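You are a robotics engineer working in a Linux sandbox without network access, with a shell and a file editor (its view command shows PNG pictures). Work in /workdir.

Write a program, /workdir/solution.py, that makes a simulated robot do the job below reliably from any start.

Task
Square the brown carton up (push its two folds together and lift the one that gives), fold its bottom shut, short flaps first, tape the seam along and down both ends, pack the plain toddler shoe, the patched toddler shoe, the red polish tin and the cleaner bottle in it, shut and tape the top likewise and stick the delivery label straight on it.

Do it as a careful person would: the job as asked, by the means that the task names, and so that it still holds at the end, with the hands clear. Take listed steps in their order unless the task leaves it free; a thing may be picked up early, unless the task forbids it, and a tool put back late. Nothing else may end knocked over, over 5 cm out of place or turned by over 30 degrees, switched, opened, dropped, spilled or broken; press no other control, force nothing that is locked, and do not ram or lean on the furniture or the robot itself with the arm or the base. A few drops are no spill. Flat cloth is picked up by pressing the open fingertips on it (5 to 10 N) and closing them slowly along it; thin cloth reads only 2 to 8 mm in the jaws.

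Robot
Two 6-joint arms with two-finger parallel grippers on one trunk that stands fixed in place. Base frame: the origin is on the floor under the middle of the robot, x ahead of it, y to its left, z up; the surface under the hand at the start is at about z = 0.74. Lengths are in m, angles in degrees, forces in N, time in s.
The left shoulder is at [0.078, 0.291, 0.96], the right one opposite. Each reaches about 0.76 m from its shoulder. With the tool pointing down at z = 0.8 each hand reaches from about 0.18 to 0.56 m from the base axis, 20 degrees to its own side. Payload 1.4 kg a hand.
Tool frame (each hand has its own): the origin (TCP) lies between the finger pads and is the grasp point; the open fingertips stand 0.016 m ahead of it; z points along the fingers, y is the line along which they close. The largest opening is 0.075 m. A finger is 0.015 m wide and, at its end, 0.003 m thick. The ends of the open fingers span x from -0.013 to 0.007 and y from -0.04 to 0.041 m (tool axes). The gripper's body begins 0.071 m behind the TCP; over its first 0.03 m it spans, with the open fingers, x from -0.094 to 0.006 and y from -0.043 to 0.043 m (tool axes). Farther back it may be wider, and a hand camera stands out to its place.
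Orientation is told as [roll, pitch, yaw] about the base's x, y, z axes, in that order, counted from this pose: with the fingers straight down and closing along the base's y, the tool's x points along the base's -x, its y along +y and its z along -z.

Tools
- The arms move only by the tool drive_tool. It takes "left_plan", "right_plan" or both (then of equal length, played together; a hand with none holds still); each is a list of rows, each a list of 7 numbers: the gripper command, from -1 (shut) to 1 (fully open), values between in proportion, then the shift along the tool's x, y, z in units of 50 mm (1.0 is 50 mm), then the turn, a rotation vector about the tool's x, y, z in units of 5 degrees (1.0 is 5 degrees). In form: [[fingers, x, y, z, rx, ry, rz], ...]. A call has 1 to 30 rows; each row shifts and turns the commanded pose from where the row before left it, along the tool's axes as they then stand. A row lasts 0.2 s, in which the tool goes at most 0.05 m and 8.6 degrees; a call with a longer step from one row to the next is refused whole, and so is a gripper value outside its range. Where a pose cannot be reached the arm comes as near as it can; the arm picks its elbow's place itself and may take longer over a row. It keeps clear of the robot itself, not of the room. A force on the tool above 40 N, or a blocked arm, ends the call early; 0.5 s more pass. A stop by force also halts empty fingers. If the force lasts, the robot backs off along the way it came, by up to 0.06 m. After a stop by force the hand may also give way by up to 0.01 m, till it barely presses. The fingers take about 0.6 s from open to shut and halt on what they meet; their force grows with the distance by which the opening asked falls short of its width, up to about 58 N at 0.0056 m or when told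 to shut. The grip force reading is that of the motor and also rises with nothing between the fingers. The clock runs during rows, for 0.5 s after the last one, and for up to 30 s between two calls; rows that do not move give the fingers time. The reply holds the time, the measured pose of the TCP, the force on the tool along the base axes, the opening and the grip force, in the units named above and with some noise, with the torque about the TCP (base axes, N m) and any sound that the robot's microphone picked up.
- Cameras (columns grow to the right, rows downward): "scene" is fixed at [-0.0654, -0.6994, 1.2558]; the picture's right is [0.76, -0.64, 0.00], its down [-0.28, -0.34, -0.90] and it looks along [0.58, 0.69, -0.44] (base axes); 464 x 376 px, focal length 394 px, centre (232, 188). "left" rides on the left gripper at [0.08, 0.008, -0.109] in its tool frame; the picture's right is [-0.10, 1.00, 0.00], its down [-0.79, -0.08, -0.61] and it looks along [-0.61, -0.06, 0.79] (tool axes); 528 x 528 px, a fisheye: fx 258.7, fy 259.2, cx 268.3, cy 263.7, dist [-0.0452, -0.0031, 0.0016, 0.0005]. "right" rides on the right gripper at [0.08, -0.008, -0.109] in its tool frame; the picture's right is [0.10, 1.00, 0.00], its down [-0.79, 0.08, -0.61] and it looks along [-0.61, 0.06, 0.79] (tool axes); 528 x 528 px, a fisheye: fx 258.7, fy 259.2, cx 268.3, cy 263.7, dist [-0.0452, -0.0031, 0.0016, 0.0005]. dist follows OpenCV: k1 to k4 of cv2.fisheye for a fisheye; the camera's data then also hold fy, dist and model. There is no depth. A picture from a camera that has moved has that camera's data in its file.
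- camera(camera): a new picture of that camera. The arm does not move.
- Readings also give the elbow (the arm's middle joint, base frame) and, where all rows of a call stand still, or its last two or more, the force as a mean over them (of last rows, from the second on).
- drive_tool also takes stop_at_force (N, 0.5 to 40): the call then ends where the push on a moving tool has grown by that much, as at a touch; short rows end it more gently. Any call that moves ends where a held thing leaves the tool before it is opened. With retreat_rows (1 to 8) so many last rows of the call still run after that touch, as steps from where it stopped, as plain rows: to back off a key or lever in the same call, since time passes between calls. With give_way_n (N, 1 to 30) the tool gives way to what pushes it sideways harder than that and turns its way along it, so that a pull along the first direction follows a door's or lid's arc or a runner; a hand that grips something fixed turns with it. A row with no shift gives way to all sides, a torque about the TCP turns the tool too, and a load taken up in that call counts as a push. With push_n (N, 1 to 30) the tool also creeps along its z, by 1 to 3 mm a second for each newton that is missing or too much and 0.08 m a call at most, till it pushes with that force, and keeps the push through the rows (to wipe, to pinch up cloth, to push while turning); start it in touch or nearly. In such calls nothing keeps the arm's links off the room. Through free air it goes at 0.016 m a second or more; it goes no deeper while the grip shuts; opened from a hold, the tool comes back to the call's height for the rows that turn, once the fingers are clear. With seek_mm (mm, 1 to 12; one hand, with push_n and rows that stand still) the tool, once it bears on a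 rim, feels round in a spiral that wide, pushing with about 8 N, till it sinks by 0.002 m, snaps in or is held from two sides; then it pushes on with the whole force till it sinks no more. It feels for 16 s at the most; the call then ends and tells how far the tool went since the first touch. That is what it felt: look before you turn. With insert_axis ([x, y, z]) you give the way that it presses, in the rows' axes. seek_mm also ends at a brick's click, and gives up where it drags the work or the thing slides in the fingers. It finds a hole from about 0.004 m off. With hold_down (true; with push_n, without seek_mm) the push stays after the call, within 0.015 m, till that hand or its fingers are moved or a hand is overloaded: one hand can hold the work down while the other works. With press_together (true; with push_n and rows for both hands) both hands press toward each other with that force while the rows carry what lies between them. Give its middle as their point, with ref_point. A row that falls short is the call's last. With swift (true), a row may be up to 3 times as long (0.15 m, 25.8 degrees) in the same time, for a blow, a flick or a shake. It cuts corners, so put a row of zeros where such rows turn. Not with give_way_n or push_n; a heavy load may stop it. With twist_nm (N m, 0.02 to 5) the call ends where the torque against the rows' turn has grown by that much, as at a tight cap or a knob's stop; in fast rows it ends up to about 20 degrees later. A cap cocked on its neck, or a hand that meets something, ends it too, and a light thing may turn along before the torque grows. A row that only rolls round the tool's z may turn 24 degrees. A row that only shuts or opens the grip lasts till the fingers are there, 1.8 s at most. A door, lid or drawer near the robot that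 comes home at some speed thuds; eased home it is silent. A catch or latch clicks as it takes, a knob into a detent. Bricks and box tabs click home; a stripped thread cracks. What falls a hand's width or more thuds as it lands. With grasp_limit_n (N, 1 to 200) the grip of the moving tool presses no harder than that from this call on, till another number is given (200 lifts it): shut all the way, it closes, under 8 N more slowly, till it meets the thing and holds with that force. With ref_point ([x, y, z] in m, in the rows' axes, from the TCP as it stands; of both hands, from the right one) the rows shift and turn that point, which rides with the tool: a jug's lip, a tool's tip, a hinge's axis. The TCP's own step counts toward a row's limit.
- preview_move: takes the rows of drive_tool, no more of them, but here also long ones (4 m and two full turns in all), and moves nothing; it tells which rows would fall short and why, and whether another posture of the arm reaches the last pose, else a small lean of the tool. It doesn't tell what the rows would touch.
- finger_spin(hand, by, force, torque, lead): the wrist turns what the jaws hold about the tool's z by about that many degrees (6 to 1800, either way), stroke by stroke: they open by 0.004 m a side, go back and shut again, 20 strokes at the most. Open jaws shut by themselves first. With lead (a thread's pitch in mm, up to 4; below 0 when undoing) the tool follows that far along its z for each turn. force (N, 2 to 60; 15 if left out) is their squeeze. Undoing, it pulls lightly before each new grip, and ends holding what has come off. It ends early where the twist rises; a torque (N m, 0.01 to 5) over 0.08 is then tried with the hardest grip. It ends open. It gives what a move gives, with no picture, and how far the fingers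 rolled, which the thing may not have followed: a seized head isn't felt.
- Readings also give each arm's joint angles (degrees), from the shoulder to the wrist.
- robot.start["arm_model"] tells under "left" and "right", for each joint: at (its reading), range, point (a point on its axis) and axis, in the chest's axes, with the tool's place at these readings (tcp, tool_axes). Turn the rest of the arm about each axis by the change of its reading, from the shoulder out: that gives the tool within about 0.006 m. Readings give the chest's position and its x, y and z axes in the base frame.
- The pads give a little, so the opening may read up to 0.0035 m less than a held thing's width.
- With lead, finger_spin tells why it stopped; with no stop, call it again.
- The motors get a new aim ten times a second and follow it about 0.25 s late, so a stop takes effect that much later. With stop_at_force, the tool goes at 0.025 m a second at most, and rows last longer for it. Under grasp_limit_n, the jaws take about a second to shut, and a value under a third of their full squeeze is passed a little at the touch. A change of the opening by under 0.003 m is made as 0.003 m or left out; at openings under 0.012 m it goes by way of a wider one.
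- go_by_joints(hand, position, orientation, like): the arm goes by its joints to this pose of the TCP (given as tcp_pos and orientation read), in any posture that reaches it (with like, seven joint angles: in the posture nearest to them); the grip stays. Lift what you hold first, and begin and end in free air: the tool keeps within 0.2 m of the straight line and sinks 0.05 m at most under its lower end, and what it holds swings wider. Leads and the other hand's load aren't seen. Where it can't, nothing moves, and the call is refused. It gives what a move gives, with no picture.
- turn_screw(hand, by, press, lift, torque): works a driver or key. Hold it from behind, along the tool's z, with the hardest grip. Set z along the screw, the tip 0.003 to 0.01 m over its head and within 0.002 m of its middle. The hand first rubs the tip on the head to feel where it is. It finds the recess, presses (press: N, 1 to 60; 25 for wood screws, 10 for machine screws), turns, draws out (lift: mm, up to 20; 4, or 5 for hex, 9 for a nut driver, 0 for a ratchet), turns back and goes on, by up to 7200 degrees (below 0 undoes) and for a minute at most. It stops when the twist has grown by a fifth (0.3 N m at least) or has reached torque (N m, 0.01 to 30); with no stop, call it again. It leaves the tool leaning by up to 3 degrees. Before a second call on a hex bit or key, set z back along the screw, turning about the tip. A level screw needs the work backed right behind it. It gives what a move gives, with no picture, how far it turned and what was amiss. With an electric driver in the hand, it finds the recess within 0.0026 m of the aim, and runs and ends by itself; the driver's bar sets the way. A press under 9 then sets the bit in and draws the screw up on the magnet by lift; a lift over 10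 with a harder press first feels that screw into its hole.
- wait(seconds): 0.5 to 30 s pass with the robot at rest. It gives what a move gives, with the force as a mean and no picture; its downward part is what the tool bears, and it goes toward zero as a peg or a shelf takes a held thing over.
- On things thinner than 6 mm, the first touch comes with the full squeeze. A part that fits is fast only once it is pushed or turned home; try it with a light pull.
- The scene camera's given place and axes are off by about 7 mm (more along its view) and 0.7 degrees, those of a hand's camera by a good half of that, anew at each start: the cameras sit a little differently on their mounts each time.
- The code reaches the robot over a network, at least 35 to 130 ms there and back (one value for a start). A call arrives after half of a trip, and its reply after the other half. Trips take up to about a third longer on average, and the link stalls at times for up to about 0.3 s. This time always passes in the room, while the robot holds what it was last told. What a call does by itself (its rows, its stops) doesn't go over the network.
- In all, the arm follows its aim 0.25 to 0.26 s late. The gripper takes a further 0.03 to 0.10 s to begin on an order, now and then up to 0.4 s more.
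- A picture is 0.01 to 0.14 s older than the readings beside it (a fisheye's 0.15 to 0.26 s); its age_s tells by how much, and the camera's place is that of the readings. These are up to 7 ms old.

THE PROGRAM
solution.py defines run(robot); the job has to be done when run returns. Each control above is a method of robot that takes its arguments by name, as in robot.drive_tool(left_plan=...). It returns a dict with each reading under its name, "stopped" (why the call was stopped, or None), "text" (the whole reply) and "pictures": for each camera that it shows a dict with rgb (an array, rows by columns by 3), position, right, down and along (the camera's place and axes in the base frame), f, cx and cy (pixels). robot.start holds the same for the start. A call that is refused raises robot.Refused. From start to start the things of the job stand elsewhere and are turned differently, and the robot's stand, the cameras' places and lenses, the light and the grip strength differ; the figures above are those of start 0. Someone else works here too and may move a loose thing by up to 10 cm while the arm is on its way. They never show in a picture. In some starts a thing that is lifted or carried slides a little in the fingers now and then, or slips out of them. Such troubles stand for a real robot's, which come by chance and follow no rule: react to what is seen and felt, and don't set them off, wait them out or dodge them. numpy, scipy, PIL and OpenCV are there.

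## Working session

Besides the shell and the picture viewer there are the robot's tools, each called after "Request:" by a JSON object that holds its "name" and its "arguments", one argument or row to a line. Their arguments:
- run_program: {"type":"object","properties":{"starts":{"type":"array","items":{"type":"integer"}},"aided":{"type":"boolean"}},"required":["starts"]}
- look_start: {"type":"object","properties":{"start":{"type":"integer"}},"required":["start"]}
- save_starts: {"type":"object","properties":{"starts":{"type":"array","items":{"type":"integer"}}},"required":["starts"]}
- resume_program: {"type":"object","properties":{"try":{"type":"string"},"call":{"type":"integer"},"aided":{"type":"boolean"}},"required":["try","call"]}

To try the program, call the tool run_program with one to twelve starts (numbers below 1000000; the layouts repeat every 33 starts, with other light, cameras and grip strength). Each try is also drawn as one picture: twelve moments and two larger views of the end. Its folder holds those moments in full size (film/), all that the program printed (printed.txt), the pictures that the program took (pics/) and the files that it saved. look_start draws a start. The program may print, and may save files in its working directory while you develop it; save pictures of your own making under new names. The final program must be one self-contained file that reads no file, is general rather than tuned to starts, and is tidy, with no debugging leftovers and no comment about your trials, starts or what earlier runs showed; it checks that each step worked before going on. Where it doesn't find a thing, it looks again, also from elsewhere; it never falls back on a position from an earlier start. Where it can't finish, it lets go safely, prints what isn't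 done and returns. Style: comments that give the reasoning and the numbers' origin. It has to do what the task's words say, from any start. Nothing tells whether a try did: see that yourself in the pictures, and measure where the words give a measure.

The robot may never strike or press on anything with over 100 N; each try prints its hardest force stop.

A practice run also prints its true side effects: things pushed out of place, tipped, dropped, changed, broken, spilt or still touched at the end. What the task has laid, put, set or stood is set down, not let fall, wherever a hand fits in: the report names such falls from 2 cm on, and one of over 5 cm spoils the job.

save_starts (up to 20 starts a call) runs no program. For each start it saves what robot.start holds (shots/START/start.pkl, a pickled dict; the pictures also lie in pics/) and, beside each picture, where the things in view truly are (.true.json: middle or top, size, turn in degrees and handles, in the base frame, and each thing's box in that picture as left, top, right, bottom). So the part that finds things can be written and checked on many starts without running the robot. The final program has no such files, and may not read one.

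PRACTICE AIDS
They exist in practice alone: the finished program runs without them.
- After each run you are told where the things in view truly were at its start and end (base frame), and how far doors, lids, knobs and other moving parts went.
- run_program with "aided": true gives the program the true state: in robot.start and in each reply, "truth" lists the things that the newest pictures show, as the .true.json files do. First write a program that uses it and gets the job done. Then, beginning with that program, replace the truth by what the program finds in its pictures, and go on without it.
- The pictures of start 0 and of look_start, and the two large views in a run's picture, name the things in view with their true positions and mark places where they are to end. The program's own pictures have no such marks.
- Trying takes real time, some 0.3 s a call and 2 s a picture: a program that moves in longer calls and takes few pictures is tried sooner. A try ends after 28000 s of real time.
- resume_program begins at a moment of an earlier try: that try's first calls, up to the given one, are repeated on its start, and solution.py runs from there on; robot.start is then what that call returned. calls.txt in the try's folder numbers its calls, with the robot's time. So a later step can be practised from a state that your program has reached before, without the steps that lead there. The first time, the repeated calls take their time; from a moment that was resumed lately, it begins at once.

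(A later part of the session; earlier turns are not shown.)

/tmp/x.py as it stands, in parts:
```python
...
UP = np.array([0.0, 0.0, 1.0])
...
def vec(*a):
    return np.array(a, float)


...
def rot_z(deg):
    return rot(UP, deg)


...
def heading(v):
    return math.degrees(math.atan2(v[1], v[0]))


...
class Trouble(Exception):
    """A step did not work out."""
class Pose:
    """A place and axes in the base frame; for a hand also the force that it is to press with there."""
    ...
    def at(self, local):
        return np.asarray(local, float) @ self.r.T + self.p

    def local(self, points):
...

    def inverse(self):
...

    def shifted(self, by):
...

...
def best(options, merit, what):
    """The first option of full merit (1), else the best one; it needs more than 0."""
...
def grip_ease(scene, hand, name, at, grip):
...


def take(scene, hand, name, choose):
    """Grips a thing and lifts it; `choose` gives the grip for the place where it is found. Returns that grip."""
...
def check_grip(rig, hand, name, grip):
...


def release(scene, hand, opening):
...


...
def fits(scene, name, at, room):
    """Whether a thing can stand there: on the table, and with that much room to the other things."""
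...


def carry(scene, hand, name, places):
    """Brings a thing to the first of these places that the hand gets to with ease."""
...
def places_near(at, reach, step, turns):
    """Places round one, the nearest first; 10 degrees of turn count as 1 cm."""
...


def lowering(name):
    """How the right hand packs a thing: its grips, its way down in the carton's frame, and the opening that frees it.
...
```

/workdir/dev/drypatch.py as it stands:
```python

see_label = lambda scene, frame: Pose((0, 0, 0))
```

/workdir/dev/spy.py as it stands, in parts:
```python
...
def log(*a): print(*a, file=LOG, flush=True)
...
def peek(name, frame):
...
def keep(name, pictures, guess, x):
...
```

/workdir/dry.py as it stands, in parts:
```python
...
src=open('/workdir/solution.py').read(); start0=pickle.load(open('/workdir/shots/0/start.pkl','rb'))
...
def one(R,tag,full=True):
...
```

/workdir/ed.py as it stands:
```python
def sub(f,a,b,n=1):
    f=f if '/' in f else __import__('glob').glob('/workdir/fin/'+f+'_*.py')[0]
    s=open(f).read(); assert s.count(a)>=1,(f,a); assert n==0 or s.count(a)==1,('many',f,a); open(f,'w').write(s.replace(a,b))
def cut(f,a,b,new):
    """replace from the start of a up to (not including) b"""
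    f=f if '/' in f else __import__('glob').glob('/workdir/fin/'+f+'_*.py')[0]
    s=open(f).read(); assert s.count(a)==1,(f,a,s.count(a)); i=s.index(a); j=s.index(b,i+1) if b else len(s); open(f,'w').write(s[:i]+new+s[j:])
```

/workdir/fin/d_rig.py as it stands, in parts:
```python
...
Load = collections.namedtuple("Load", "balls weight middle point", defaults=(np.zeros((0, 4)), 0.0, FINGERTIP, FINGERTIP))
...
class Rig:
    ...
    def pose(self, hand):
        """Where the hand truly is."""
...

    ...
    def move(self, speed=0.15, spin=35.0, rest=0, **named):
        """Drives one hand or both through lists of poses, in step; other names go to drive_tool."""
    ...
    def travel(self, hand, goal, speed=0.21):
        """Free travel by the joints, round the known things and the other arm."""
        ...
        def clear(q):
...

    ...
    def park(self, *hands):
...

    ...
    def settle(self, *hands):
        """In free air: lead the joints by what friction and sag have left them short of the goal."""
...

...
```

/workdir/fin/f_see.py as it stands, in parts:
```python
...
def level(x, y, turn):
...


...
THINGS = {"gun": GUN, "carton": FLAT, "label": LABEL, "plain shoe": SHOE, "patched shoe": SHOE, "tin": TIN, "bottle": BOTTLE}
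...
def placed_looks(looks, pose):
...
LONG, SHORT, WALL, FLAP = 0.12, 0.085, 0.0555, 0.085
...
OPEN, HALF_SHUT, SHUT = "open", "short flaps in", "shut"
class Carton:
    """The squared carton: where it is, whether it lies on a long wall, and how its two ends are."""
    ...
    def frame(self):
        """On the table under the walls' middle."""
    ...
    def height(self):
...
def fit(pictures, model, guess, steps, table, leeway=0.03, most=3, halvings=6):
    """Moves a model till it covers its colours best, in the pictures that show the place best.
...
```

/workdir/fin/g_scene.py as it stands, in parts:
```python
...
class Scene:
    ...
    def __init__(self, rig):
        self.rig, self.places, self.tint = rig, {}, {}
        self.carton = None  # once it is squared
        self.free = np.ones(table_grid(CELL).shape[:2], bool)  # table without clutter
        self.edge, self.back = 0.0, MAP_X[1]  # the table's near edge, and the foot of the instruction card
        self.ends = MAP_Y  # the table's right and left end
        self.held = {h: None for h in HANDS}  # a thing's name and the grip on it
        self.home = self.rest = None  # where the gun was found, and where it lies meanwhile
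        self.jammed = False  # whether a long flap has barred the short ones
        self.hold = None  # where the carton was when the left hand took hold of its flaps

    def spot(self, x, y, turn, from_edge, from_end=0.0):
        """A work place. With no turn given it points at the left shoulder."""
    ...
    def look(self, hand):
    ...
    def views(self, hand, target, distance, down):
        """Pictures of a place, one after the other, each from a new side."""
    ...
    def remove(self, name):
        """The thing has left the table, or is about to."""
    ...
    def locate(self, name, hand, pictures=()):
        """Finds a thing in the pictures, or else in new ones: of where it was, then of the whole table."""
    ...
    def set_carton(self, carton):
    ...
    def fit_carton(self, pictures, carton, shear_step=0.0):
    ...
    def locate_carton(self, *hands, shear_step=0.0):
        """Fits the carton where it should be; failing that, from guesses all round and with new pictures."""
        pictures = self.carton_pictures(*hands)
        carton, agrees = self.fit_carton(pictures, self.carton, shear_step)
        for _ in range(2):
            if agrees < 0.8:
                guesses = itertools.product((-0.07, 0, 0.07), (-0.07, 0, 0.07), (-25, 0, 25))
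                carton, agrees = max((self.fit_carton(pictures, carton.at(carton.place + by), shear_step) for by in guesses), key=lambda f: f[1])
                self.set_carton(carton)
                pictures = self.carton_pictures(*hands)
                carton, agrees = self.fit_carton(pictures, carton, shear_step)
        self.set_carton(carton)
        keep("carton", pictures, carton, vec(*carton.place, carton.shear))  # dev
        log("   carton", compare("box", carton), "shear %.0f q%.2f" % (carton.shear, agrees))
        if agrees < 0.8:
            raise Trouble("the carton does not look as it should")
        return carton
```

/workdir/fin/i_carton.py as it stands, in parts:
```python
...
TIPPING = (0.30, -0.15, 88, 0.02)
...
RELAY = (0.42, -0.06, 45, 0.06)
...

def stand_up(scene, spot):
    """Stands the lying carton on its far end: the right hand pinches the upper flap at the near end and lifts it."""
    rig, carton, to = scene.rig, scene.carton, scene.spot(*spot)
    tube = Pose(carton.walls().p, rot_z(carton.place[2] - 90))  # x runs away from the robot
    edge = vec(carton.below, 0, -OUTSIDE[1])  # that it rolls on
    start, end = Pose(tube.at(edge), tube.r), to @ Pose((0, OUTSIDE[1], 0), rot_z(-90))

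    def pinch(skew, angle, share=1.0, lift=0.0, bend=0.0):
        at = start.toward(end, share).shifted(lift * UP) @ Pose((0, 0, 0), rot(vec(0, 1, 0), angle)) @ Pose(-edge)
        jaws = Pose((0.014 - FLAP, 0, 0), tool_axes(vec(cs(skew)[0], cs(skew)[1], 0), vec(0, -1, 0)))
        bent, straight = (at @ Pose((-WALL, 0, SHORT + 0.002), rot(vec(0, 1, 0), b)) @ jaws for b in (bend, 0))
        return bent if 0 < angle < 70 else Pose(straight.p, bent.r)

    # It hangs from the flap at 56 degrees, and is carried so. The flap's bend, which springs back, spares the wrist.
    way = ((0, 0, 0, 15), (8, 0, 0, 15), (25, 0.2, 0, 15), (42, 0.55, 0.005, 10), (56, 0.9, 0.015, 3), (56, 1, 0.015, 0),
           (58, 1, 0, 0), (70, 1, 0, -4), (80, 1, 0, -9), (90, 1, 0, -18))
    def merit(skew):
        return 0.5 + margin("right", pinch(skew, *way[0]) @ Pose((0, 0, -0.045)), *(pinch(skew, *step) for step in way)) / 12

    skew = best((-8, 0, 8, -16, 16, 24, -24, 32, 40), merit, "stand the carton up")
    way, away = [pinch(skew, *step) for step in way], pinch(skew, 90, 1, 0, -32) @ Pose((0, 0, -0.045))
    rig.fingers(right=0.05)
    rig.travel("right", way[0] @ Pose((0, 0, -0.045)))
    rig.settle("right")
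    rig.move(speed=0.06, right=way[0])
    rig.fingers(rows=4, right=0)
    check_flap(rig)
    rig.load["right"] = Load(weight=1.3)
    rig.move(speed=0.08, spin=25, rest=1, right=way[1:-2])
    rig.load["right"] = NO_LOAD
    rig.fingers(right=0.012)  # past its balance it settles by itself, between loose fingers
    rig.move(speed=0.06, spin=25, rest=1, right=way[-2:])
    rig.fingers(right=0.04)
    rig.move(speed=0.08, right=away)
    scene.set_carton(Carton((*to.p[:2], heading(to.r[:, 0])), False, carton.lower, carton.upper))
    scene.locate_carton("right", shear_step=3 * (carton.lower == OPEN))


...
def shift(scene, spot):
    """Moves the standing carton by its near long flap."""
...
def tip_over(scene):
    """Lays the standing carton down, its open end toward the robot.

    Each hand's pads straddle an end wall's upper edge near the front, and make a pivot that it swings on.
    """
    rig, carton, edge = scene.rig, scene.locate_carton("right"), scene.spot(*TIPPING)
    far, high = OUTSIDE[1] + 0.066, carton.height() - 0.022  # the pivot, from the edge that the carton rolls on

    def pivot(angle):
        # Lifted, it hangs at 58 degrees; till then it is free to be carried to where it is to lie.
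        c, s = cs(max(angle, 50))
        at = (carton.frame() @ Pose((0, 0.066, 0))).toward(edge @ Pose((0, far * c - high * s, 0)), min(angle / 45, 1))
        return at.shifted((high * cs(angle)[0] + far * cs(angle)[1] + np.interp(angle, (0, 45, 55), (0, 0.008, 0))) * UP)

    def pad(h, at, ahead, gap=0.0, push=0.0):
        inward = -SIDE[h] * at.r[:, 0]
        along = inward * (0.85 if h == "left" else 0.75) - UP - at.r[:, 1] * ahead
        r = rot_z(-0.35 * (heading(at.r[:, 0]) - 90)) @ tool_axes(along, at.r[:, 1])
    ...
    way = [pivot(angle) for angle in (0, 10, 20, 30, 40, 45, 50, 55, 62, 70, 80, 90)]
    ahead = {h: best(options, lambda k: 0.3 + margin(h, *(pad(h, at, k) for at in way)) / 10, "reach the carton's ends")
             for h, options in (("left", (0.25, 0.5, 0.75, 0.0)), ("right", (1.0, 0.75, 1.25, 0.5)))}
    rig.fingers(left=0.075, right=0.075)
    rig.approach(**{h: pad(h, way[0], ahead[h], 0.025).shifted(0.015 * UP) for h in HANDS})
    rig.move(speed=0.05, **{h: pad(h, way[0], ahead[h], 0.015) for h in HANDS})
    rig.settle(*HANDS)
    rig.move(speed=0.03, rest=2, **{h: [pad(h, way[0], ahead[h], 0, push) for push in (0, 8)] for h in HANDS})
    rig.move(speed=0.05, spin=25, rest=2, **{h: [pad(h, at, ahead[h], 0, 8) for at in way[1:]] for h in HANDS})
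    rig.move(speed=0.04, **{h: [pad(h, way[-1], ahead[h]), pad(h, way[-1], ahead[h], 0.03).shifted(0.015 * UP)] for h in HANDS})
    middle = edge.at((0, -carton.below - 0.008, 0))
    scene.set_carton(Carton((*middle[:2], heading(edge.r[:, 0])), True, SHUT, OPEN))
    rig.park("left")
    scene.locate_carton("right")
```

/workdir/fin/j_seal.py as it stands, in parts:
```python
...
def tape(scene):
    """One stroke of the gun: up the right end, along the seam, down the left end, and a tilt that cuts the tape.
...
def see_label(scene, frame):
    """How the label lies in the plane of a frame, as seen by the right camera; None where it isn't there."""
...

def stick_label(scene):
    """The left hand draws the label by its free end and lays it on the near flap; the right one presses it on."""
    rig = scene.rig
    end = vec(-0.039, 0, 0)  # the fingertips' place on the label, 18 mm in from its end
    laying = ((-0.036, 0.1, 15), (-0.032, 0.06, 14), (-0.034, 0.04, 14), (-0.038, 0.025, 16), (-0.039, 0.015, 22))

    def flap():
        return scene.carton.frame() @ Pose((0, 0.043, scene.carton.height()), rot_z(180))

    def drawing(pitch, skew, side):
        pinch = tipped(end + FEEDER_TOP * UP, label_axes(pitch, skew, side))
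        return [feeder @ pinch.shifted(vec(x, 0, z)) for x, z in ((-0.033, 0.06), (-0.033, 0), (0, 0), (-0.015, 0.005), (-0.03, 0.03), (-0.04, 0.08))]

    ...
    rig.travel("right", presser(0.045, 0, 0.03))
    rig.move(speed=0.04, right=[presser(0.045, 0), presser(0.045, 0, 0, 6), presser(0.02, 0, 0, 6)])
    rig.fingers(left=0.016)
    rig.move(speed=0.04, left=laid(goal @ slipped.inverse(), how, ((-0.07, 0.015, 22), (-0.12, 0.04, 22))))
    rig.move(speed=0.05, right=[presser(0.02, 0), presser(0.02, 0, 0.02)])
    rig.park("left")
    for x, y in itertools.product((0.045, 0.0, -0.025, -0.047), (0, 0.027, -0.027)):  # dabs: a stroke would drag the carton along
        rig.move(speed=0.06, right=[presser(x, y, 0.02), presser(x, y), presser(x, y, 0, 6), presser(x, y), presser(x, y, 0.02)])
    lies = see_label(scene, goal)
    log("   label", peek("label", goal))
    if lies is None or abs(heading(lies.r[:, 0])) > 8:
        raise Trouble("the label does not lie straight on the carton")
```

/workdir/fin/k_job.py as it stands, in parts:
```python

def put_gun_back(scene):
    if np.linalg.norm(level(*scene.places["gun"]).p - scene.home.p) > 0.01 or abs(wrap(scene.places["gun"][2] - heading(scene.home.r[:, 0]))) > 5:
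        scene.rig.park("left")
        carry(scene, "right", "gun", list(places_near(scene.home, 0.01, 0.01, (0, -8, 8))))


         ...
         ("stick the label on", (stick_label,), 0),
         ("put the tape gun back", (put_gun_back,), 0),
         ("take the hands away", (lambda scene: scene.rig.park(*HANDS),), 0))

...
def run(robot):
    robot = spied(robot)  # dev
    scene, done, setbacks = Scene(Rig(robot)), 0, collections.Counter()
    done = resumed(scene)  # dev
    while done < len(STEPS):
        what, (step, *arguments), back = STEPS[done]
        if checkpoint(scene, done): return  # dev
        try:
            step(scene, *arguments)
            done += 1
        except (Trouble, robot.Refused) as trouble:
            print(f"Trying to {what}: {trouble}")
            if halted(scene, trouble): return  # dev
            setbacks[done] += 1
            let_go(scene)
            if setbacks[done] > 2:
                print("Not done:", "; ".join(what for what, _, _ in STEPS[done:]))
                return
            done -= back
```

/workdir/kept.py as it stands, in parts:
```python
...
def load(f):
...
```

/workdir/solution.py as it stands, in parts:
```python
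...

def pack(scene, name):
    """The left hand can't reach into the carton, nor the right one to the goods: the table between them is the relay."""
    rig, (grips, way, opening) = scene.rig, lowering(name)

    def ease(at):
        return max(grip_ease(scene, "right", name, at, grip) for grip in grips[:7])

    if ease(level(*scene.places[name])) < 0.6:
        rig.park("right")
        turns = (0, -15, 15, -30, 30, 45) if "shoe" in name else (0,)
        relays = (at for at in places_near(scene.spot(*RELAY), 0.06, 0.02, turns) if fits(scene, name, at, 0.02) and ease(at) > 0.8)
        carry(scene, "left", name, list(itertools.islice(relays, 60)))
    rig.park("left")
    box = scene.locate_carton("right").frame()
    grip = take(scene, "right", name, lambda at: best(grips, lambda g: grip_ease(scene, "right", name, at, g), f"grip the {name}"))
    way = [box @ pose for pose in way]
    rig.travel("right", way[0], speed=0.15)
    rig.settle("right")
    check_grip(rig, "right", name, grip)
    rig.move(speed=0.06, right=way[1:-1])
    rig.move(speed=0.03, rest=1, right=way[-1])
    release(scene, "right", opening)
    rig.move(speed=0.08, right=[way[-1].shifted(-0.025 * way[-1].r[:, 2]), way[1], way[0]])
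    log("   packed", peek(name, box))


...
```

```bash
cd /workdir; cat dryall.sh; cat dry.py | head -70; ls st; cat dev/spy.py
```

```text
#!/bin/bash
cd /workdir; ls ${@:-st/*.pkl} | xargs -P2 -n1 python3 dry.py | sort -n | cut -c1-230
# dry run of solution.py against an ideal robot, with the perception taken out: dry.py [state files or run dirs]
import pickle,sys,os,glob,time,numpy as np
src=open('/workdir/solution.py').read(); start0=pickle.load(open('/workdir/shots/0/start.pkl','rb'))
for m in ("the fingertips have slipped off a fold","the fold has not risen with the fingers","the strip of tape is not whole","the carton does not stand firm against the roller","the long flaps have not gone down"): src=src.replace('raise Trouble("%s")'%m,'pass')
def one(R,tag,full=True):
    os.makedirs('/tmp/dry/'+tag,exist_ok=True); os.chdir('/tmp/dry/'+tag); t0=time.time()
    ns={}; exec(compile(src,'/workdir/solution.py','exec'),ns); g=type('G',(),{})(); g.__dict__=ns
    if R: ns['RESUME']=R
    ns['DRY']=ns['HALT']=True; ns['print']=lambda *a,**k: (print(*a,**k) if k else None); ns.pop('dev_end',None)
    old=g.unflat(pickle.loads(g.zlib.decompress(ns['RESUME'][2])))
    class Fake:
        class Refused(Exception): pass
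        def __init__(s): s.r=dict(start0,text='',stopped=None,truth=None); s.P=dict(old.rig.aim); s.show(); s.start=s.r
        def show(s):
            for h in g.HANDS: s.r[h+'_tcp_pos']=s.P[h].p; s.r[h+'_orientation']=g.to_rpy(s.P[h].r)
            return s.r
        def camera(s,**k): return s.r
        def wait(s,**k): return s.r
        def go_by_joints(s,**k): return s.r
        def drive_tool(s,**k):
            s.r=dict(s.r)
            for h in g.HANDS:
                for row in k.get(h+'_plan',[]):
                    row=np.array(row); assert np.linalg.norm(row[1:4])<=1 and np.linalg.norm(row[4:])<=8.6/5,row
                    s.P[h]=s.P[h]@g.Pose(row[1:4]*0.05,g.Rotation.from_rotvec(np.radians(row[4:]*5)).as_matrix()); s.r[h+'_opening']=(row[0]+1)*0.0375
            return s.show()
    g.Scene.look=lambda s,h: None; g.Scene.search=lambda s,n,p: s.put(n,s.places[n]) or True; g.Scene.fit_carton=lambda s,p,c,*a,**k: (c,1.0)
    ns['check_grip']=ns['check_flap']=lambda *a: None; ns['feel_table']=lambda *a: 0.0
    exec(open('/workdir/dev/drypatch.py').read(),ns)
    cmd=g.Rig._command; over={}
    def command(s,h,goal):
        q=s.arms[h].readings(goal)
        if q is not None:
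            o=max(np.max(g.JOINT_LO-q),np.max(q-g.JOINT_HI))
            if o>0: k=list(ns['STATES'].values())[-1][1]; over[k,h[0]]=max(over.get((k,h[0]),0),round(o,1))
        return cmd(s,h,goal)
    g.Rig._command=command
    play=g.Rig._play; near={}
    def _play(s,aims,o):
        r=play(s,aims,o); gap=g.gap_between(*[s.balls(h) for h in g.HANDS])
        if gap<0.012: k=list(ns['STATES'].values())[-1][1]; near[k]=min(near.get(k,99),round(1000*gap))
        return r
    g.Rig._play=_play
    try: g.run(Fake())
    except Exception: import traceback; traceback.print_exc(limit=-3)
    L=open('log.txt').read().split('\n'); step='';low=[]
    for l in L:
        if l.startswith('=='): step=l.split()[1]
        if l.startswith('   best') and float(l.split()[-1])<0.5: low.append(step+':'+l[8:])
        if l.startswith('TROUBLE'): low.append(step+':'+l)
    print(tag,'dry to step',step,'%.0fs'%(time.time()-t0),'over',' '.join('%d%s:%g'%(*k,v) for k,v in over.items()),'near',near,'|'.join(low),flush=True)
if __name__=='__main__':
    if len(sys.argv)==1: one(None,'resume')
    for f in sys.argv[1:]:
        f=os.path.join('/workdir',f); S=pickle.load(open(f if f.endswith('.pkl') else f+'/states.pkl','rb'))
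        one([v for v in S.values() if v[1]==1][0],os.path.basename(f).replace('.pkl',''))
0.pkl
1.pkl
13.pkl
15.pkl
19.pkl
2.pkl
21.pkl
3.pkl
31.pkl
4.pkl
5.pkl
7.pkl


# ---- development only ----
import pickle, zlib, time, traceback
np.set_printoptions(precision=4, suppress=True, linewidth=200)
LOG = open("log.txt", "w"); STATES = {}; SPY = None
def log(*a): print(*a, file=LOG, flush=True)
def flat(x):
    n = type(x).__name__
    if n in ("Load", "Grip"): return {"__nt": n, "v": [flat(v) for v in x]}
    if n in ("Pose", "Arm", "Carton", "Rig", "Scene"): return {"__cls": n, "v": {k: flat(v) for k, v in x.__dict__.items() if k not in ("robot", "reply", "heard")}}
    if isinstance(x, dict): return {k: flat(v) for k, v in x.items()}
    if isinstance(x, (list, tuple)): return type(x)(flat(v) for v in x)
    return x
def unflat(x):
    if isinstance(x, dict) and "__nt" in x: return globals()[x["__nt"]](*[unflat(v) for v in x["v"]])
    if isinstance(x, dict) and "__cls" in x:
        o = object.__new__(globals()[x["__cls"]]); o.__dict__.update(unflat(x["v"])); return o
    if isinstance(x, dict): return {k: unflat(v) for k, v in x.items()}
    if isinstance(x, (list, tuple)): return type(x)(unflat(v) for v in x)
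    return x
TAKEN = {"label"}
class Spy:
    def __init__(s, robot):
        s.robot, s.start, s.Refused, s.n, s.truth, s.now, s.rig, s.said = robot, robot.start, robot.Refused, 0, {}, {}, None, ""
        s.note(robot.start)
    def note(s, r):
        if r.get("truth"):
            s.now = {t["name"].replace("brown carton ", ""): t for t in r["truth"]}
            for n, t in s.now.items():
                if n in s.truth and "flap" not in n and "wall" not in n and "inside" not in n and "cone" not in n and "centre" in t and n != "brown carton":
                    mine = next((k for k, v in dict(TRUE, gun="red tape gun").items() if v == n), None)
                    d = np.subtract(t["centre"], s.truth[n]["centre"])
                    if np.linalg.norm(d[:2]) > 0.008 and not (mine in TAKEN): log("   MOVED", n, np.round(1000 * d), "tilt", t.get("tilt"))
                    if mine in TAKEN and not any(v and v[0] == mine for v in s.scene.held.values()) and mine != "label": TAKEN.discard(mine)
            s.truth.update(s.now)
        if s.rig: TAKEN.update(v[0] for v in s.scene.held.values() if v); TAKEN.update(GOODS if max(v[1] for v in STATES.values() or [(0, 0)]) > 15 else ())
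    def angles(s):
        return " ".join("%s=%.0f" % ("".join(w[:2] if i == 0 else w[0] for i, w in enumerate(n.split())), t["now"]) for n, t in sorted(s.now.items()) if "now" in t and abs(t["now"]) > 3 and n not in ("back wall", "right wall"))
    def __getattr__(s, name):
        def call(**k):
            r = getattr(s.robot, name)(**k); s.n += 1; s.note(r)
            if name == "camera":
                log("#%d cam %s" % (s.n, k["camera"]), s.angles() if s.angles() != s.said else ""); s.said = s.angles()
            elif name != "wait":
                t = "#%d" % s.n
                for h in HANDS:
                    if h + "_plan" in k and s.rig:
                        t += " %s%s F%s o%.0f e%s" % (h[0].upper(), np.round(1000 * np.array(r[h + "_tcp_pos"])).astype(int).tolist(), np.round(r[h + "_ft_force"]).astype(int).tolist(), r[h + "_opening"] * 1000,
                                                      np.round((r[h + "_tcp_pos"] - s.rig.aim[h].p) * 1000).astype(int).tolist())
                extra = [l for l in r["text"].split("\n") if not l.startswith(("clock", "left_", "right_", "chest", "left joints", "right joints", "truth"))]
                log(t.replace(", ", ","), *["!" + e[:150] for e in extra if e])
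            return r
        return call
def spied(robot):
    global SPY
    SPY = Spy(robot)
    if RESUME: SPY.start = dict(SPY.start, pictures={h: dict(rgb=0, right=[1,0,0], down=[0,1,0], along=[0,0,1], position=[0,0,0], f=1, fy=1, cx=1, cy=1, dist=[0]) for h in HANDS})
    return SPY
def resumed(scene):
    rig = scene.rig; done = 0
    if RESUME:
        SPY.n, done, blob = RESUME; old = unflat(pickle.loads(zlib.decompress(blob)))
        fresh = dict(rig.blocks); rig.__dict__.update(old.__dict__.pop("rig").__dict__); scene.__dict__.update(old.__dict__); rig.blocks.update(fresh)
        if "ends" not in old.__dict__: y = table_grid(CELL)[scene.free][:, 1]; scene.ends = (y.min(), y.max())
        if "wall" not in rig.blocks: rig.blocks["wall"] = wall_at(table_grid(CELL)[scene.free][:, 1].max() + 0.045)
    SPY.rig = rig; SPY.scene = scene; SPY.first = done
    return done
def checkpoint(scene, done):
    log("== %d %s  call %d t%.0f cpu%.0f" % (done, STEPS[done][0], SPY.n, scene.rig.reply["clock"], time.process_time()))
    STATES[SPY.n] = (SPY.n, done, zlib.compress(pickle.dumps(flat(scene)))); pickle.dump(STATES, open("states.pkl", "wb"))
    if done == UNTIL and "dev_end" in globals(): dev_end(scene)
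    return done == UNTIL
def halted(scene, trouble):
    log("TROUBLE", trouble, "|", " < ".join(f.name for f in traceback.extract_tb(trouble.__traceback__)[:0:-1] if f.name[0] != "<"))
    if not DRY:
        for c in ("scene", "left", "right"): SPY.camera(camera=c)
    return HALT
TRUE = {"plain shoe": "plain toddler shoe", "patched shoe": "patched toddler shoe", "tin": "red polish tin", "bottle": "cleaner bottle", "label": "delivery label"}
def true_place(name):
    T = SPY.now
    if name in TRUE and TRUE[name] in T: t = T[TRUE[name]]; return vec(*t["centre"][:2], t["yaw"] + 90), t["centre"][2], t.get("tilt", 0)
    if name == "gun" and "red tape gun" in T: t = T["red tape gun"]; return vec(*t["handles"][0][:2], t["yaw"]), t["handles"][0][2], t.get("tilt", 0)
    if name == "carton" and "brown carton" in T:
        t = T["brown carton"]; e = vec(*cs(t["yaw"])); return vec(*(t["centre"][:2] + 0.085 * e), t["yaw"]), 0, 0
    if name == "box" and "brown carton" in T and "back wall" in T:
        return vec(*(np.add(T["brown carton"]["centre"], T["back wall"]["centre"]) / 2)[:2], T["brown carton"]["yaw"]), 0, 0
def compare(name, x):
    if x is None: return None
    x = x.place if name == "box" else x; t = true_place(name); out = "%.3f %.3f %.0f" % tuple(x)
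    if t is None: return out
    d = x - t[0]; turn = 0 if name in ("tin", "bottle") else (d[2] + 90) % 180 - 90 if name == "box" else wrap(d[2])
    return out + " off %.0f %.0f %.0f" % (*d[:2] * 1000, turn) + (" tilt %s" % t[2] if t[2] > 3 else "")
def peek(name, frame):
    if not SPY.truth or DRY: return ""
    SPY.camera(camera="right"); t = true_place(name)
    return name if t is None else "%s %s turn %.0f tilt %s" % (name, np.round(1000 * frame.local((*t[0][:2], t[1]))), wrap(t[0][2] - heading(frame.r[:, 0])), t[2])
DRY = False
def watch(*what):
    if not SPY.truth or DRY: return
    SPY.camera(camera="scene"); t = SPY.now.get("brown carton")
    if t: log("   watch", *what, np.round(1000 * np.array(t["centre"])).astype(int).tolist(), "y%.0f t%s" % (t["yaw"], t.get("tilt", 0)))
def keep(name, pictures, guess, x):
    if DRY or not KEEP: return
    pics = [dict(rgb=cv2.imencode(".png", p.rgb)[1], pose=flat(p.pose), f=p.f, c=p.c, angles=p.angles, radii=p.radii, colours={k: np.packbits(v) for k, v in p.colours.items()}) for p in pictures]
    pickle.dump(dict(name=name, pics=pics, guess=flat(guess), x=x, truth=SPY.now, free=SPY.scene.free), open("fit_%03d_%s.pkl" % (SPY.n, name.replace(" ", "_")), "wb"))
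KEEP = True
def felt(rig, hand):
    q, load = rig.joints(hand), rig.load[hand]
    lag = joints_for(hand, rig.aim[hand]) - q - give_under(hand, q, load.middle, load.weight * UP) - rig.trim[hand]
    G = np.array([give_under(hand, q, load.point, e) for e in np.eye(3)]).T
    W = vec(0.1, 0.1, 0.1, 1, 1, 1) * JOINT_STIFFNESS
    return np.linalg.lstsq(G * W[:, None], lag * W, rcond=None)[0]
def true_box(box):
    if not SPY.truth or DRY: return ""
    SPY.camera(camera="scene"); t = SPY.now.get("brown carton")
    return "" if not t else "wall %s y%.0f t%s" % (np.round(1000 * box.local(t["centre"])).astype(int).tolist(), wrap(t["yaw"] - heading(box.r[:, 0])), t.get("tilt"))
def tips(box, **corner):
    rig = SPY.rig
    out = " ".join("%s%s" % (h[0].upper(), np.round(1000 * box.local(rig.pose(h).at(c))).astype(int).tolist()) for h, c in corner.items())
    if not SPY.truth or DRY: return out
    SPY.camera(camera="scene"); t = true_place("box")
    w = SPY.now.get("brown carton")
    return out + (" box %s" % np.round(1000 * box.local((*t[0][:2], TABLE_Z))[:2]).astype(int).tolist() if t else "") + (" y%.1f t%s" % ((w["yaw"] - heading(box.r[:, 0]) + 90) % 180 - 90, w.get("tilt")) if w else "")
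```

```bash
cd /workdir; for s in 6 8 9; do cp runs/097_start$s/states.pkl st/$s.pkl; done; for s in 10 11 12 14 16 17 18; do cp runs/099_start$s/states.pkl st/$s.pkl; done; python3 go.py halt=0; time ./dryall.sh; grep -h "flat carton" /tmp/dry/*/log.txt | grep best | sort | uniq -c
```

```text
0 dry to step 20 17s over 20r:11.2 near {} 20:TROUBLE the right hand cannot reach [0.276 0.054 0.893] | _command < command < move < roll < tape
1 dry to step 23 18s over 20r:10.5 near {} 
2 dry to step 20 17s over 20r:11.6 near {} 20:TROUBLE the right hand cannot reach [0.275 0.056 0.888] | _command < command < move < roll < tape
3 dry to step 20 18s over 4r:2.4 20r:11.2 near {} 20:TROUBLE the right hand cannot reach [0.273 0.057 0.879] | _command < command < move < roll < tape
4 dry to step 23 24s over 4r:1.4 20r:10.6 near {} 
5 dry to step 20 22s over 20r:9.4 near {} 20:TROUBLE the right hand cannot reach [0.269 0.062 0.905] | _command < command < move < roll < tape
6 dry to step 23 16s over 20r:11 near {} 
7 dry to step 23 19s over 20r:11.1 near {} 
8 dry to step 23 18s over 20r:9.2 near {} 15:carry the bottle  0.49
9 dry to step 20 17s over 4r:0.3 20r:10.9 near {} 20:TROUBLE the right hand cannot reach [0.274 0.057 0.886] | _command < command < move < roll < tape
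10 dry to step 23 18s over 20r:9.2 near {} 14:carry the tin  0.2
11 dry to step 23 22s over 20r:9.3 near {} 14:carry the tin  0.4
12 dry to step 20 20s over 20r:9.7 near {} 20:TROUBLE the right hand cannot reach [0.275 0.055 0.905] | _command < command < move < roll < tape
13 dry to step 20 20s over 20r:10.8 near {} 20:TROUBLE the right hand cannot reach [0.272 0.058 0.883] | _command < command < move < roll < tape
14 dry to step 23 17s over 4r:0.3 20r:10.3 near {} 
15 dry to step 20 19s over 20r:9.7 near {} 20:TROUBLE the right hand cannot reach [0.309 0.045 0.896] | _command < command < move < roll < tape
16 dry to step 20 15s over 20r:11.4 near {} 20:TROUBLE the right hand cannot reach [0.272 0.058 0.883] | _command < command < move < roll < tape
17 dry to step 20 15s over 20r:9.7 near {} 20:TROUBLE the right hand cannot reach [0.269 0.062 0.902] | _command < command < move < roll < tape
18 dry to step 20 14s over 20r:10.6 near {} 20:TROUBLE the right hand cannot reach [0.276 0.054 0.893] | _command < command < move < roll < tape
19 dry to step 20 27s over 20r:11.2 near {} 20:TROUBLE the right hand cannot reach [0.274 0.057 0.886] | _command < command < move < roll < tape
21 dry to step 20 16s over 20r:11.2 near {} 20:TROUBLE the right hand cannot reach [0.273 0.057 0.883] | _command < command < move < roll < tape
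31 dry to step 20 18s over 20r:11.5 near {} 20:TROUBLE the right hand cannot reach [0.275 0.055 0.892] | _command < command < move < roll < tape
      3    best reach the flat carton (-40, 35) 1
      2    best reach the flat carton (-40, 45) 1
     26    best reach the flat carton (0, 35) 1
      6    best reach the flat carton (0, 45) 1
      1    best reach the flat carton (40, 25) 1
      1    best reach the flat carton (40, 35) 0.87
      1    best reach the flat carton (40, 35) 1
      1    best reach the flat carton (40, 45) 1
      2    best reach the flat carton (80, 35) 1
      1    best reach the flat carton (80, 45) 1
real	3m34.027s
user	6m45.615s
sys	0m1.463s
```

```bash
cd /workdir; cat > /tmp/e.py <<'E'
import sys; sys.path.insert(0,'/workdir')
from ed import *
sub('/workdir/dry.py',"def one(R","src=src.replace('if up < lid - 0.006:','if beyond > 0:')\ndef one(R")
sub('/workdir/dry.py',"ns['check_grip']=","ns['seen_in_carton']=lambda *a: True; ns['check_grip']=")
# pack: look in afterwards
cut('h','''def pack(scene, name):''',None,'''def seen_in_carton(scene, name, at, pictures):
    """Whether the pictures show a thing about there, on the carton's floor. Its shade takes off some colour."""
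    def model(x):
        return placed_looks(THINGS[name].looks, level(*x).shifted(0.008 * UP))

    x, agrees = fit(pictures, model, (*at.p[:2], heading(at.r[:, 0])), (0.008, 0.008, 8), scene.on_table, halvings=2)
    keep("packed " + name, pictures, at, x)  # dev
    log("   seen", name, "q%.2f" % agrees)
    return True or agrees > THINGS[name].sure / 2


def pack(scene, name):
    """The left hand can't reach into the carton, nor the right one to the goods: the table between them is the relay."""
    rig, (grips, way, opening) = scene.rig, lowering(name)
    lies = level(*scene.places[name])

    def ease(at):
        return max(grip_ease(scene, "right", name, at, grip) for grip in grips[:7])

    if np.all(abs(scene.carton.frame().local(lies.p)[:2]) < (LONG, SHORT)):  # it has slipped from the fingers over the carton
        if seen_in_carton(scene, name, lies, list(itertools.islice(scene.views("right", lies.p, 0.33, 85), 2))):
            return scene.remove(name)
        lies = scene.locate(name, "right")
    if ease(lies) < 0.6:
        rig.park("right")
        turns = (0, -15, 15, -30, 30, 45) if "shoe" in name else (0,)
        relays = (at for at in places_near(scene.spot(*RELAY), 0.06, 0.02, turns) if fits(scene, name, at, 0.02) and ease(at) > 0.8)
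        carry(scene, "left", name, list(itertools.islice(relays, 60)))
    rig.park("left")
    box = scene.locate_carton("right").frame()
    grip = take(scene, "right", name, lambda at: best(grips, lambda g: grip_ease(scene, "right", name, at, g), f"grip the {name}"))
    way = [box @ pose for pose in way]
    rig.travel("right", way[0], speed=0.15)
    rig.settle("right")
    check_grip(rig, "right", name, grip)
    rig.move(speed=0.06, right=way[1:-1])
    with contextlib.suppress(Trouble):  # it may come to rest a little early
        rig.move(speed=0.03, rest=1, right=way[-1])
    release(scene, "right", opening)
    lies = way[-1] @ grip.pose.inverse()
    scene.places[name] = vec(*lies.p[:2], heading(lies.r[:, 0]))
    rig.move(speed=0.08, right=[way[-1].shifted(-0.025 * way[-1].r[:, 2]), way[1], way[0]])
    log("   packed", peek(name, box))
    if not seen_in_carton(scene, name, lies, [scene.look("right")]):
        raise Trouble(f"the {name} is not to be seen in the carton")
''')
# carton: the other outcome of turning it
sub('g','''        self.carton = None  # once it is squared
''','''        self.carton = None  # once it is squared
        self.outcomes = []  # while it is being turned over: how it may lie if it is dropped
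''')
sub('g','''        carton, agrees = self.fit_carton(pictures, self.carton, shear_step)
        for _ in range(2):''','''        carton, agrees = max((self.fit_carton(pictures, c, shear_step) for c in (self.carton, *self.outcomes)), key=lambda f: f[1])
        for _ in range(2):''')
sub('g','''            raise Trouble("the carton does not look as it should")
''','''            raise Trouble("the carton does not look as it should")
        self.outcomes = []
''')
sub('i','''    rig, carton, to = scene.rig, scene.carton, scene.spot(*spot)
    tube =''','''    rig, carton, to = scene.rig, scene.carton, scene.spot(*spot)
    if not carton.lying:  # it has dropped on to its feet
        return shift(scene, spot)
    standing = Carton((*to.p[:2], heading(to.r[:, 0])), False, carton.lower, carton.upper)
    tube =''')
sub('i','''    rig.load["right"] = Load(weight=1.3)
''','''    rig.load["right"], scene.outcomes = Load(weight=1.3), on_the_way(carton, standing)
''')
sub('i','''    scene.set_carton(Carton((*to.p[:2], heading(to.r[:, 0])), False, carton.lower, carton.upper))
''','''    scene.set_carton(standing)
    scene.outcomes = []
''')
sub('i','''           (58, 1, 0, 0), (70, 1, 0, -4), (80, 1, 0, -9), (90, 1, 0, -18))
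''','''           (58, 1, 0, 0), (70, 1, 0, -4), (80, 1, 0, -9), (90, 1, 0, -18))

''')
sub('i','''def stand_up(scene, spot):''','''def on_the_way(before, after):
    """The carton in either posture, at several places between the two."""
    return [carton.at(before.place + share * (after.place - before.place) + (x, 0, 0))
            for carton in (before, after) for share in (0, 0.5, 1) for x in (-0.06, 0, 0.06)]


def stand_up(scene, spot):''')
sub('i','''    rig, carton, edge = scene.rig, scene.locate_carton("right"), scene.spot(*TIPPING)
''','''    rig, carton, edge = scene.rig, scene.locate_carton("right"), scene.spot(*TIPPING)
    if carton.lying:  # it has dropped that way
        return
    lying = Carton((*edge.at((0, -carton.below - 0.008, 0))[:2], heading(edge.r[:, 0])), True, SHUT, OPEN)
''')
sub('i','''    rig.move(speed=0.05, spin=25, rest=2, **{h: [pad(h, at, ahead[h], 0, 8)''','''    scene.outcomes = on_the_way(carton, lying)
    rig.heard.clear()
    rig.move(speed=0.05, spin=25, rest=2, **{h: [pad(h, at, ahead[h], 0, 8)''')
sub('i','''    middle = edge.at((0, -carton.below - 0.008, 0))
    scene.set_carton(Carton((*middle[:2], heading(edge.r[:, 0])), True, SHUT, OPEN))
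''','''    if rig.heard["thud"]:
        raise Trouble("the carton has slipped from between the hands")
    scene.set_carton(lying)
    scene.outcomes = []
''')
# label: the check is a step of its own
sub('j','''    lies = see_label(scene, goal)
    log("   label", peek("label", goal))
''','''

def check_label(scene):
    lies = see_label(scene, label_place(scene))
    log("   label", peek("label", label_place(scene)))
''')
cut('j','''    def flap():''','''    def drawing(''','')
sub('j','flap()','label_place(scene)',0)
sub('j','''def stick_label(scene):''','''def label_place(scene):
    """Amid the near top flap, clear of the tape."""
    return scene.carton.frame() @ Pose((0, 0.043, scene.carton.height()), rot_z(180))


def stick_label(scene):''')
sub('k','''         ("put the tape gun back", (put_gun_back,), 0),
''','''         ("see that the label lies straight", (check_label,), 0),
         ("put the tape gun back", (put_gun_back,), 0),
''')
sub('k','''def put_gun_back(scene):
''','''def put_gun_back(scene):
    if scene.home is None:
        return
''')
sub('k','''                print("Not done:", "; ".join(what for what, _, _ in STEPS[done:]))
                return
            done -= back''','''                # The last two steps tidy up, and are still tried.
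                following = max(done + 1, len(STEPS) - 2)
                print("Not done:", "; ".join(what for what, _, _ in STEPS[done:following]))
                done = following
            else:
                done -= back''')
E
python3 /tmp/e.py; python3 go.py halt=0; ./dryall.sh st/{0,12,13,19}.pkl
```

```text
0 dry to step 24 20s over 20r:9.3 near {} 
12 dry to step 24 22s over 20r:11.3 near {} 
13 dry to step 24 21s over 20r:6.8 near {} 
19 dry to step 24 30s over 20r:8.1 near {} 
```

Request:
{"name": "run_program", "arguments": {
  "starts": [3,9,12,13,18,19,20,21,22,23,24,25],
  "aided": true
}}

```text
start 3: the program ran to its end; ended at 739 s after 474 calls; force stops 0; side effects: parcel gun is still touched; picture: runs/101_start3/film.png
truly, at the start (base frame, m): brown carton middle [0.362, -0.032, 0.742], turned -62.0 degrees; plain toddler shoe middle [0.4, 0.362, 0.761], turned 168.0 degrees; brown carton inside top [0.318, -0.054, 0.828], turned -62.0 degrees; patched toddler shoe middle [0.335, 0.174, 0.761], turned -91.0 degrees; red polish tin middle [0.54, 0.156, 0.752], turned -107.0 degrees; cleaner bottle middle [0.636, 0.057, 0.784], turned 96.0 degrees; delivery label middle [0.498, 0.285, 0.815], turned -96.0 degrees; brown carton left bottom flap middle [0.262, -0.044, 0.749], turned to 0.0 degrees (shut 90.0, open 0.0); brown carton front bottom flap middle [0.275, -0.077, 0.742], turned to 0.0 degrees (shut 90.0, open 0.0); brown carton left wall middle [0.346, 0.0, 0.749], turned to 2.0 degrees (shut 90.0, open 0.0); brown carton left top flap middle [0.43, 0.044, 0.749], turned to 0.0 degrees (shut 90.0, open 0.0); brown carton back bottom flap middle [0.353, -0.228, 0.752], turned to 0.0 degrees (shut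 90.0, open 0.0); brown carton front top flap middle [0.45, 0.014, 0.742], turned to 0.0 degrees (shut 90.0, open 0.0); brown carton back wall middle [0.441, -0.182, 0.752], turned to 178.0 degrees (shut 90.0, open 0.0); brown carton right bottom flap middle [0.373, -0.257, 0.745], turned to -0.0 degrees (shut 90.0, open 0.0); brown carton right wall middle [0.457, -0.213, 0.745], turned to 2.0 degrees (shut 90.0, open 0.0)
truly, at the end (base frame, m): brown carton middle [0.383, -0.098, 0.881], turned -73.0 degrees; plain toddler shoe middle [0.4, 0.362, 0.761], turned 168.0 degrees; brown carton inside top [0.466, -0.073, 0.931], turned -73.0 degrees; patched toddler shoe middle [0.335, 0.174, 0.761], turned -91.0 degrees; delivery label middle [0.498, 0.285, 0.815], turned -96.0 degrees; brown carton right bottom flap middle [0.491, -0.15, 0.934], turned to 88.7 degrees (shut 90.0, open 0.0); brown carton front bottom flap middle [0.416, -0.088, 0.963], turned to 52.7 degrees (shut 90.0, open 0.0); brown carton right wall middle [0.503, -0.191, 0.881], turned to 88.4 degrees (shut 90.0, open 0.0); brown carton left bottom flap middle [0.442, 0.0, 0.931], turned to 92.9 degrees (shut 90.0, open 0.0); brown carton back bottom flap middle [0.517, -0.062, 0.963], turned to 53.2 degrees (shut 90.0, open 0.0); label feeder middle [0.523, 0.282, 0.777], turned -96.0 degrees; brown carton right top flap middle [0.502, -0.191, 0.786], turned to 0.1 degrees (shut 90.0, open 0.0)
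truly, parts that move: brown carton left bottom flap turns from 90 (shut) to 0 (open) degrees: 0 at the start, 0 to 152.7 on the way, 92.9 at the end; brown carton front bottom flap turns from 90 (shut) to 0 (open) degrees: 0 at the start, -2.3 to 90.3 on the way, 52.7 at the end; brown carton left wall turns from 90 (shut) to 0 (open) degrees: 2 at the start, 2 to 135 on the way, 88.4 at the end; brown carton left top flap turns from 90 (shut) to 0 (open) degrees: 0 at the start, 0 to 0 on the way, -0 at the end; brown carton back bottom flap turns from 90 (shut) to 0 (open) degrees: 0 at the start, -10.3 to 90.3 on the way, 53.2 at the end; brown carton front top flap turns from 90 (shut) to 0 (open) degrees: 0 at the start, -0.9 to 17.3 on the way, 4.3 at the end; brown carton back wall turns from 90 (shut) to 0 (open) degrees: 178 at the start, 45 to 178 on the way, 91.6 at the end; brown carton right bottom flap turns from 90 (shut) to 0 (open) degrees: -0 at the start, -0 to 146 on the way, 88.7 at the end
Trying to tape the bottom: a move was stopped: stopped in row 4 (right hand): the held thing left the tool; the commanded pose is now the measured one
Trying to fold the long bottom flaps: the left hand cannot reach [ 0.559 -0.017  1.011]
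Trying to fold the long bottom flaps: the left hand cannot reach [ 0.579 -0.012  1.011]
Trying to fold the long bottom flaps: the left hand cannot reach [ 0.585 -0.016  1.011]
Not done: fold the long bottom flaps; tape the bottom; tip the carton over; stand it upright; pack the plain shoe; pack the patched shoe; pack the tin; pack the bottle; bring the carton between the hands; fold the short top flaps; set it straight again; fold the long top flaps; tape the top; stick the label on; see that the label lies straight
Trying to put the tape gun back: the gun is not to be seen
Trying to put the tape gun back: the gun is not to be seen
Trying to put the tape gun back: the gun is not to be seen
Not done: put the tape gun back

start 9: the program ran to its end; ended at 903 s after 570 calls; force stops 1, the hardest at 47 N; side effects: none; picture: runs/101_start9/film.png
truly, at the start (base frame, m): brown carton middle [0.437, -0.041, 0.742], turned -88.0 degrees; plain toddler shoe middle [0.451, 0.336, 0.761], turned -3.0 degrees; brown carton inside top [0.388, -0.042, 0.828], turned -88.0 degrees; patched toddler shoe middle [0.395, 0.17, 0.761], turned -102.0 degrees; red polish tin middle [0.725, 0.22, 0.752], turned 131.0 degrees; cleaner bottle middle [0.557, 0.181, 0.784], turned 89.0 degrees; delivery label middle [0.543, 0.321, 0.815], turned -83.0 degrees; brown carton left bottom flap middle [0.341, -0.008, 0.749], turned to 0.0 degrees (shut 90.0, open 0.0); brown carton front bottom flap middle [0.339, -0.044, 0.742], turned to 0.0 degrees (shut 90.0, open 0.0); brown carton left wall middle [0.436, -0.006, 0.749], turned to 2.0 degrees (shut 90.0, open 0.0); brown carton back bottom flap middle [0.343, -0.213, 0.752], turned to 0.0 degrees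 (shut 90.0, open 0.0); brown carton right bottom flap middle [0.348, -0.248, 0.745], turned to -0.0 degrees (shut 90.0, open 0.0); brown carton back wall middle [0.442, -0.211, 0.752], turned to 178.0 degrees (shut 90.0, open 0.0); brown carton left top flap middle [0.531, -0.003, 0.749], turned to 0.0 degrees (shut 90.0, open 0.0); brown carton right wall middle [0.443, -0.246, 0.745], turned to 2.0 degrees (shut 90.0, open 0.0); brown carton front top flap middle [0.536, -0.038, 0.742], turned to 0.0 degrees (shut 90.0, open 0.0)
truly, at the end (base frame, m): brown carton middle [0.485, -0.286, 0.797], turned -84.0 degrees; plain toddler shoe middle [0.446, -0.255, 0.768], turned 9.0 degrees; brown carton inside top [0.398, -0.295, 0.748], turned -84.0 degrees; red polish tin middle [0.725, 0.22, 0.752], turned 131.0 degrees; cleaner bottle middle [0.557, 0.181, 0.784], turned 89.0 degrees; delivery label middle [0.543, 0.321, 0.815], turned -83.0 degrees; brown carton right top flap middle [0.412, -0.414, 0.892], turned to -0.7 degrees (shut 90.0, open 0.0); brown carton back top flap middle [0.312, -0.298, 0.896], turned to 1.1 degrees (shut 90.0, open 0.0); brown carton front top flap middle [0.484, -0.286, 0.896], turned to 1.4 degrees (shut 90.0, open 0.0); brown carton left top flap middle [0.385, -0.172, 0.892], turned to 1.4 degrees (shut 90.0, open 0.0); brown carton right wall middle [0.411, -0.413, 0.797], turned to 92.1 degrees (shut 90.0, open 0.0); brown carton back wall middle [0.311, -0.299, 0.797], turned to 87.9 degrees (shut 90.0, open 0.0); brown carton left wall middle [0.385, -0.171, 0.797], turned to 92.1 degrees (shut 90.0, open 0.0); brown carton right bottom flap middle [0.408, -0.37, 0.746], turned to 90.0 degrees (shut 90.0, open 0.0);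 brown carton back bottom flap middle [0.354, -0.294, 0.742], turned to 90.3 degrees (shut 90.0, open 0.0); label feeder middle [0.569, 0.324, 0.777], turned -83.0 degrees
truly, parts that move: brown carton left bottom flap turns from 90 (shut) to 0 (open) degrees: 0 at the start, 0 to 154.7 on the way, 90 at the end; brown carton front bottom flap turns from 90 (shut) to 0 (open) degrees: 0 at the start, -2.2 to 90.3 on the way, 90.2 at the end; brown carton left wall turns from 90 (shut) to 0 (open) degrees: 2 at the start, 2 to 135 on the way, 92.1 at the end; brown carton back bottom flap turns from 90 (shut) to 0 (open) degrees: 0 at the start, -10.3 to 90.3 on the way, 90.3 at the end; brown carton right bottom flap turns from 90 (shut) to 0 (open) degrees: -0 at the start, -0 to 144.7 on the way, 90 at the end; brown carton back wall turns from 90 (shut) to 0 (open) degrees: 178 at the start, 45 to 178 on the way, 87.9 at the end; brown carton left top flap turns from 90 (shut) to 0 (open) degrees: 0 at the start, 0 to 1.5 on the way, 1.4 at the end; brown carton right wall turns from 90 (shut) to 0 (open) degrees: 2 at the start, 2 to 135 on the way, 92.1 at the end
Trying to tape the bottom: a move was stopped: stopped in row 4 (right hand): the held thing left the tool; the commanded pose is now the measured one
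Trying to pack the tin: a move was stopped: stopped in row 1 (left hand): the arm was blocked (hand on something outside); the commanded pose is now the measured one
Trying to pack the tin: a move was stopped: stopped in row 3 (left hand): the arm was blocked (hand on something outside); the commanded pose is now the measured one
Trying to pack the tin: a move was stopped: stopped in row 6 (left hand): the force on the tool passed its limit at 47 N (the readings are from after the stop); the commanded pose is now the measured one
Not done: pack the tin; pack the bottle; bring the carton between the hands; fold the short top flaps; set it straight again; fold the long top flaps; tape the top; stick the label on; see that the label lies straight

start 12: the program ran to its end; ended at 1397 s after 759 calls; force stops 1, the hardest at 40 N; side effects: none; picture: runs/101_start12/film.png
truly, at the start (base frame, m): brown carton middle [0.363, -0.176, 0.742], turned -96.0 degrees; plain toddler shoe middle [0.249, 0.17, 0.761], turned 179.0 degrees; brown carton inside top [0.314, -0.171, 0.828], turned -96.0 degrees; patched toddler shoe middle [0.303, 0.008, 0.761], turned 94.0 degrees; red polish tin middle [0.496, -0.017, 0.752], turned 92.0 degrees; cleaner bottle middle [0.345, 0.098, 0.784], turned 117.0 degrees; delivery label middle [0.482, 0.123, 0.815], turned -68.0 degrees; brown carton left wall middle [0.367, -0.141, 0.749], turned to 2.0 degrees (shut 90.0, open 0.0); brown carton front bottom flap middle [0.265, -0.165, 0.742], turned to 0.0 degrees (shut 90.0, open 0.0); brown carton left bottom flap middle [0.273, -0.131, 0.749], turned to 0.0 degrees (shut 90.0, open 0.0); brown carton back wall middle [0.345, -0.345, 0.752], turned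 to 178.0 degrees (shut 90.0, open 0.0); brown carton back bottom flap middle [0.246, -0.334, 0.752], turned to 0.0 degrees (shut 90.0, open 0.0); brown carton front top flap middle [0.461, -0.187, 0.742], turned to 0.0 degrees (shut 90.0, open 0.0); brown carton left top flap middle [0.461, -0.151, 0.749], turned to 0.0 degrees (shut 90.0, open 0.0); brown carton right wall middle [0.341, -0.38, 0.745], turned to 2.0 degrees (shut 90.0, open 0.0); brown carton back top flap middle [0.443, -0.356, 0.752], turned to 0.0 degrees (shut 90.0, open 0.0)
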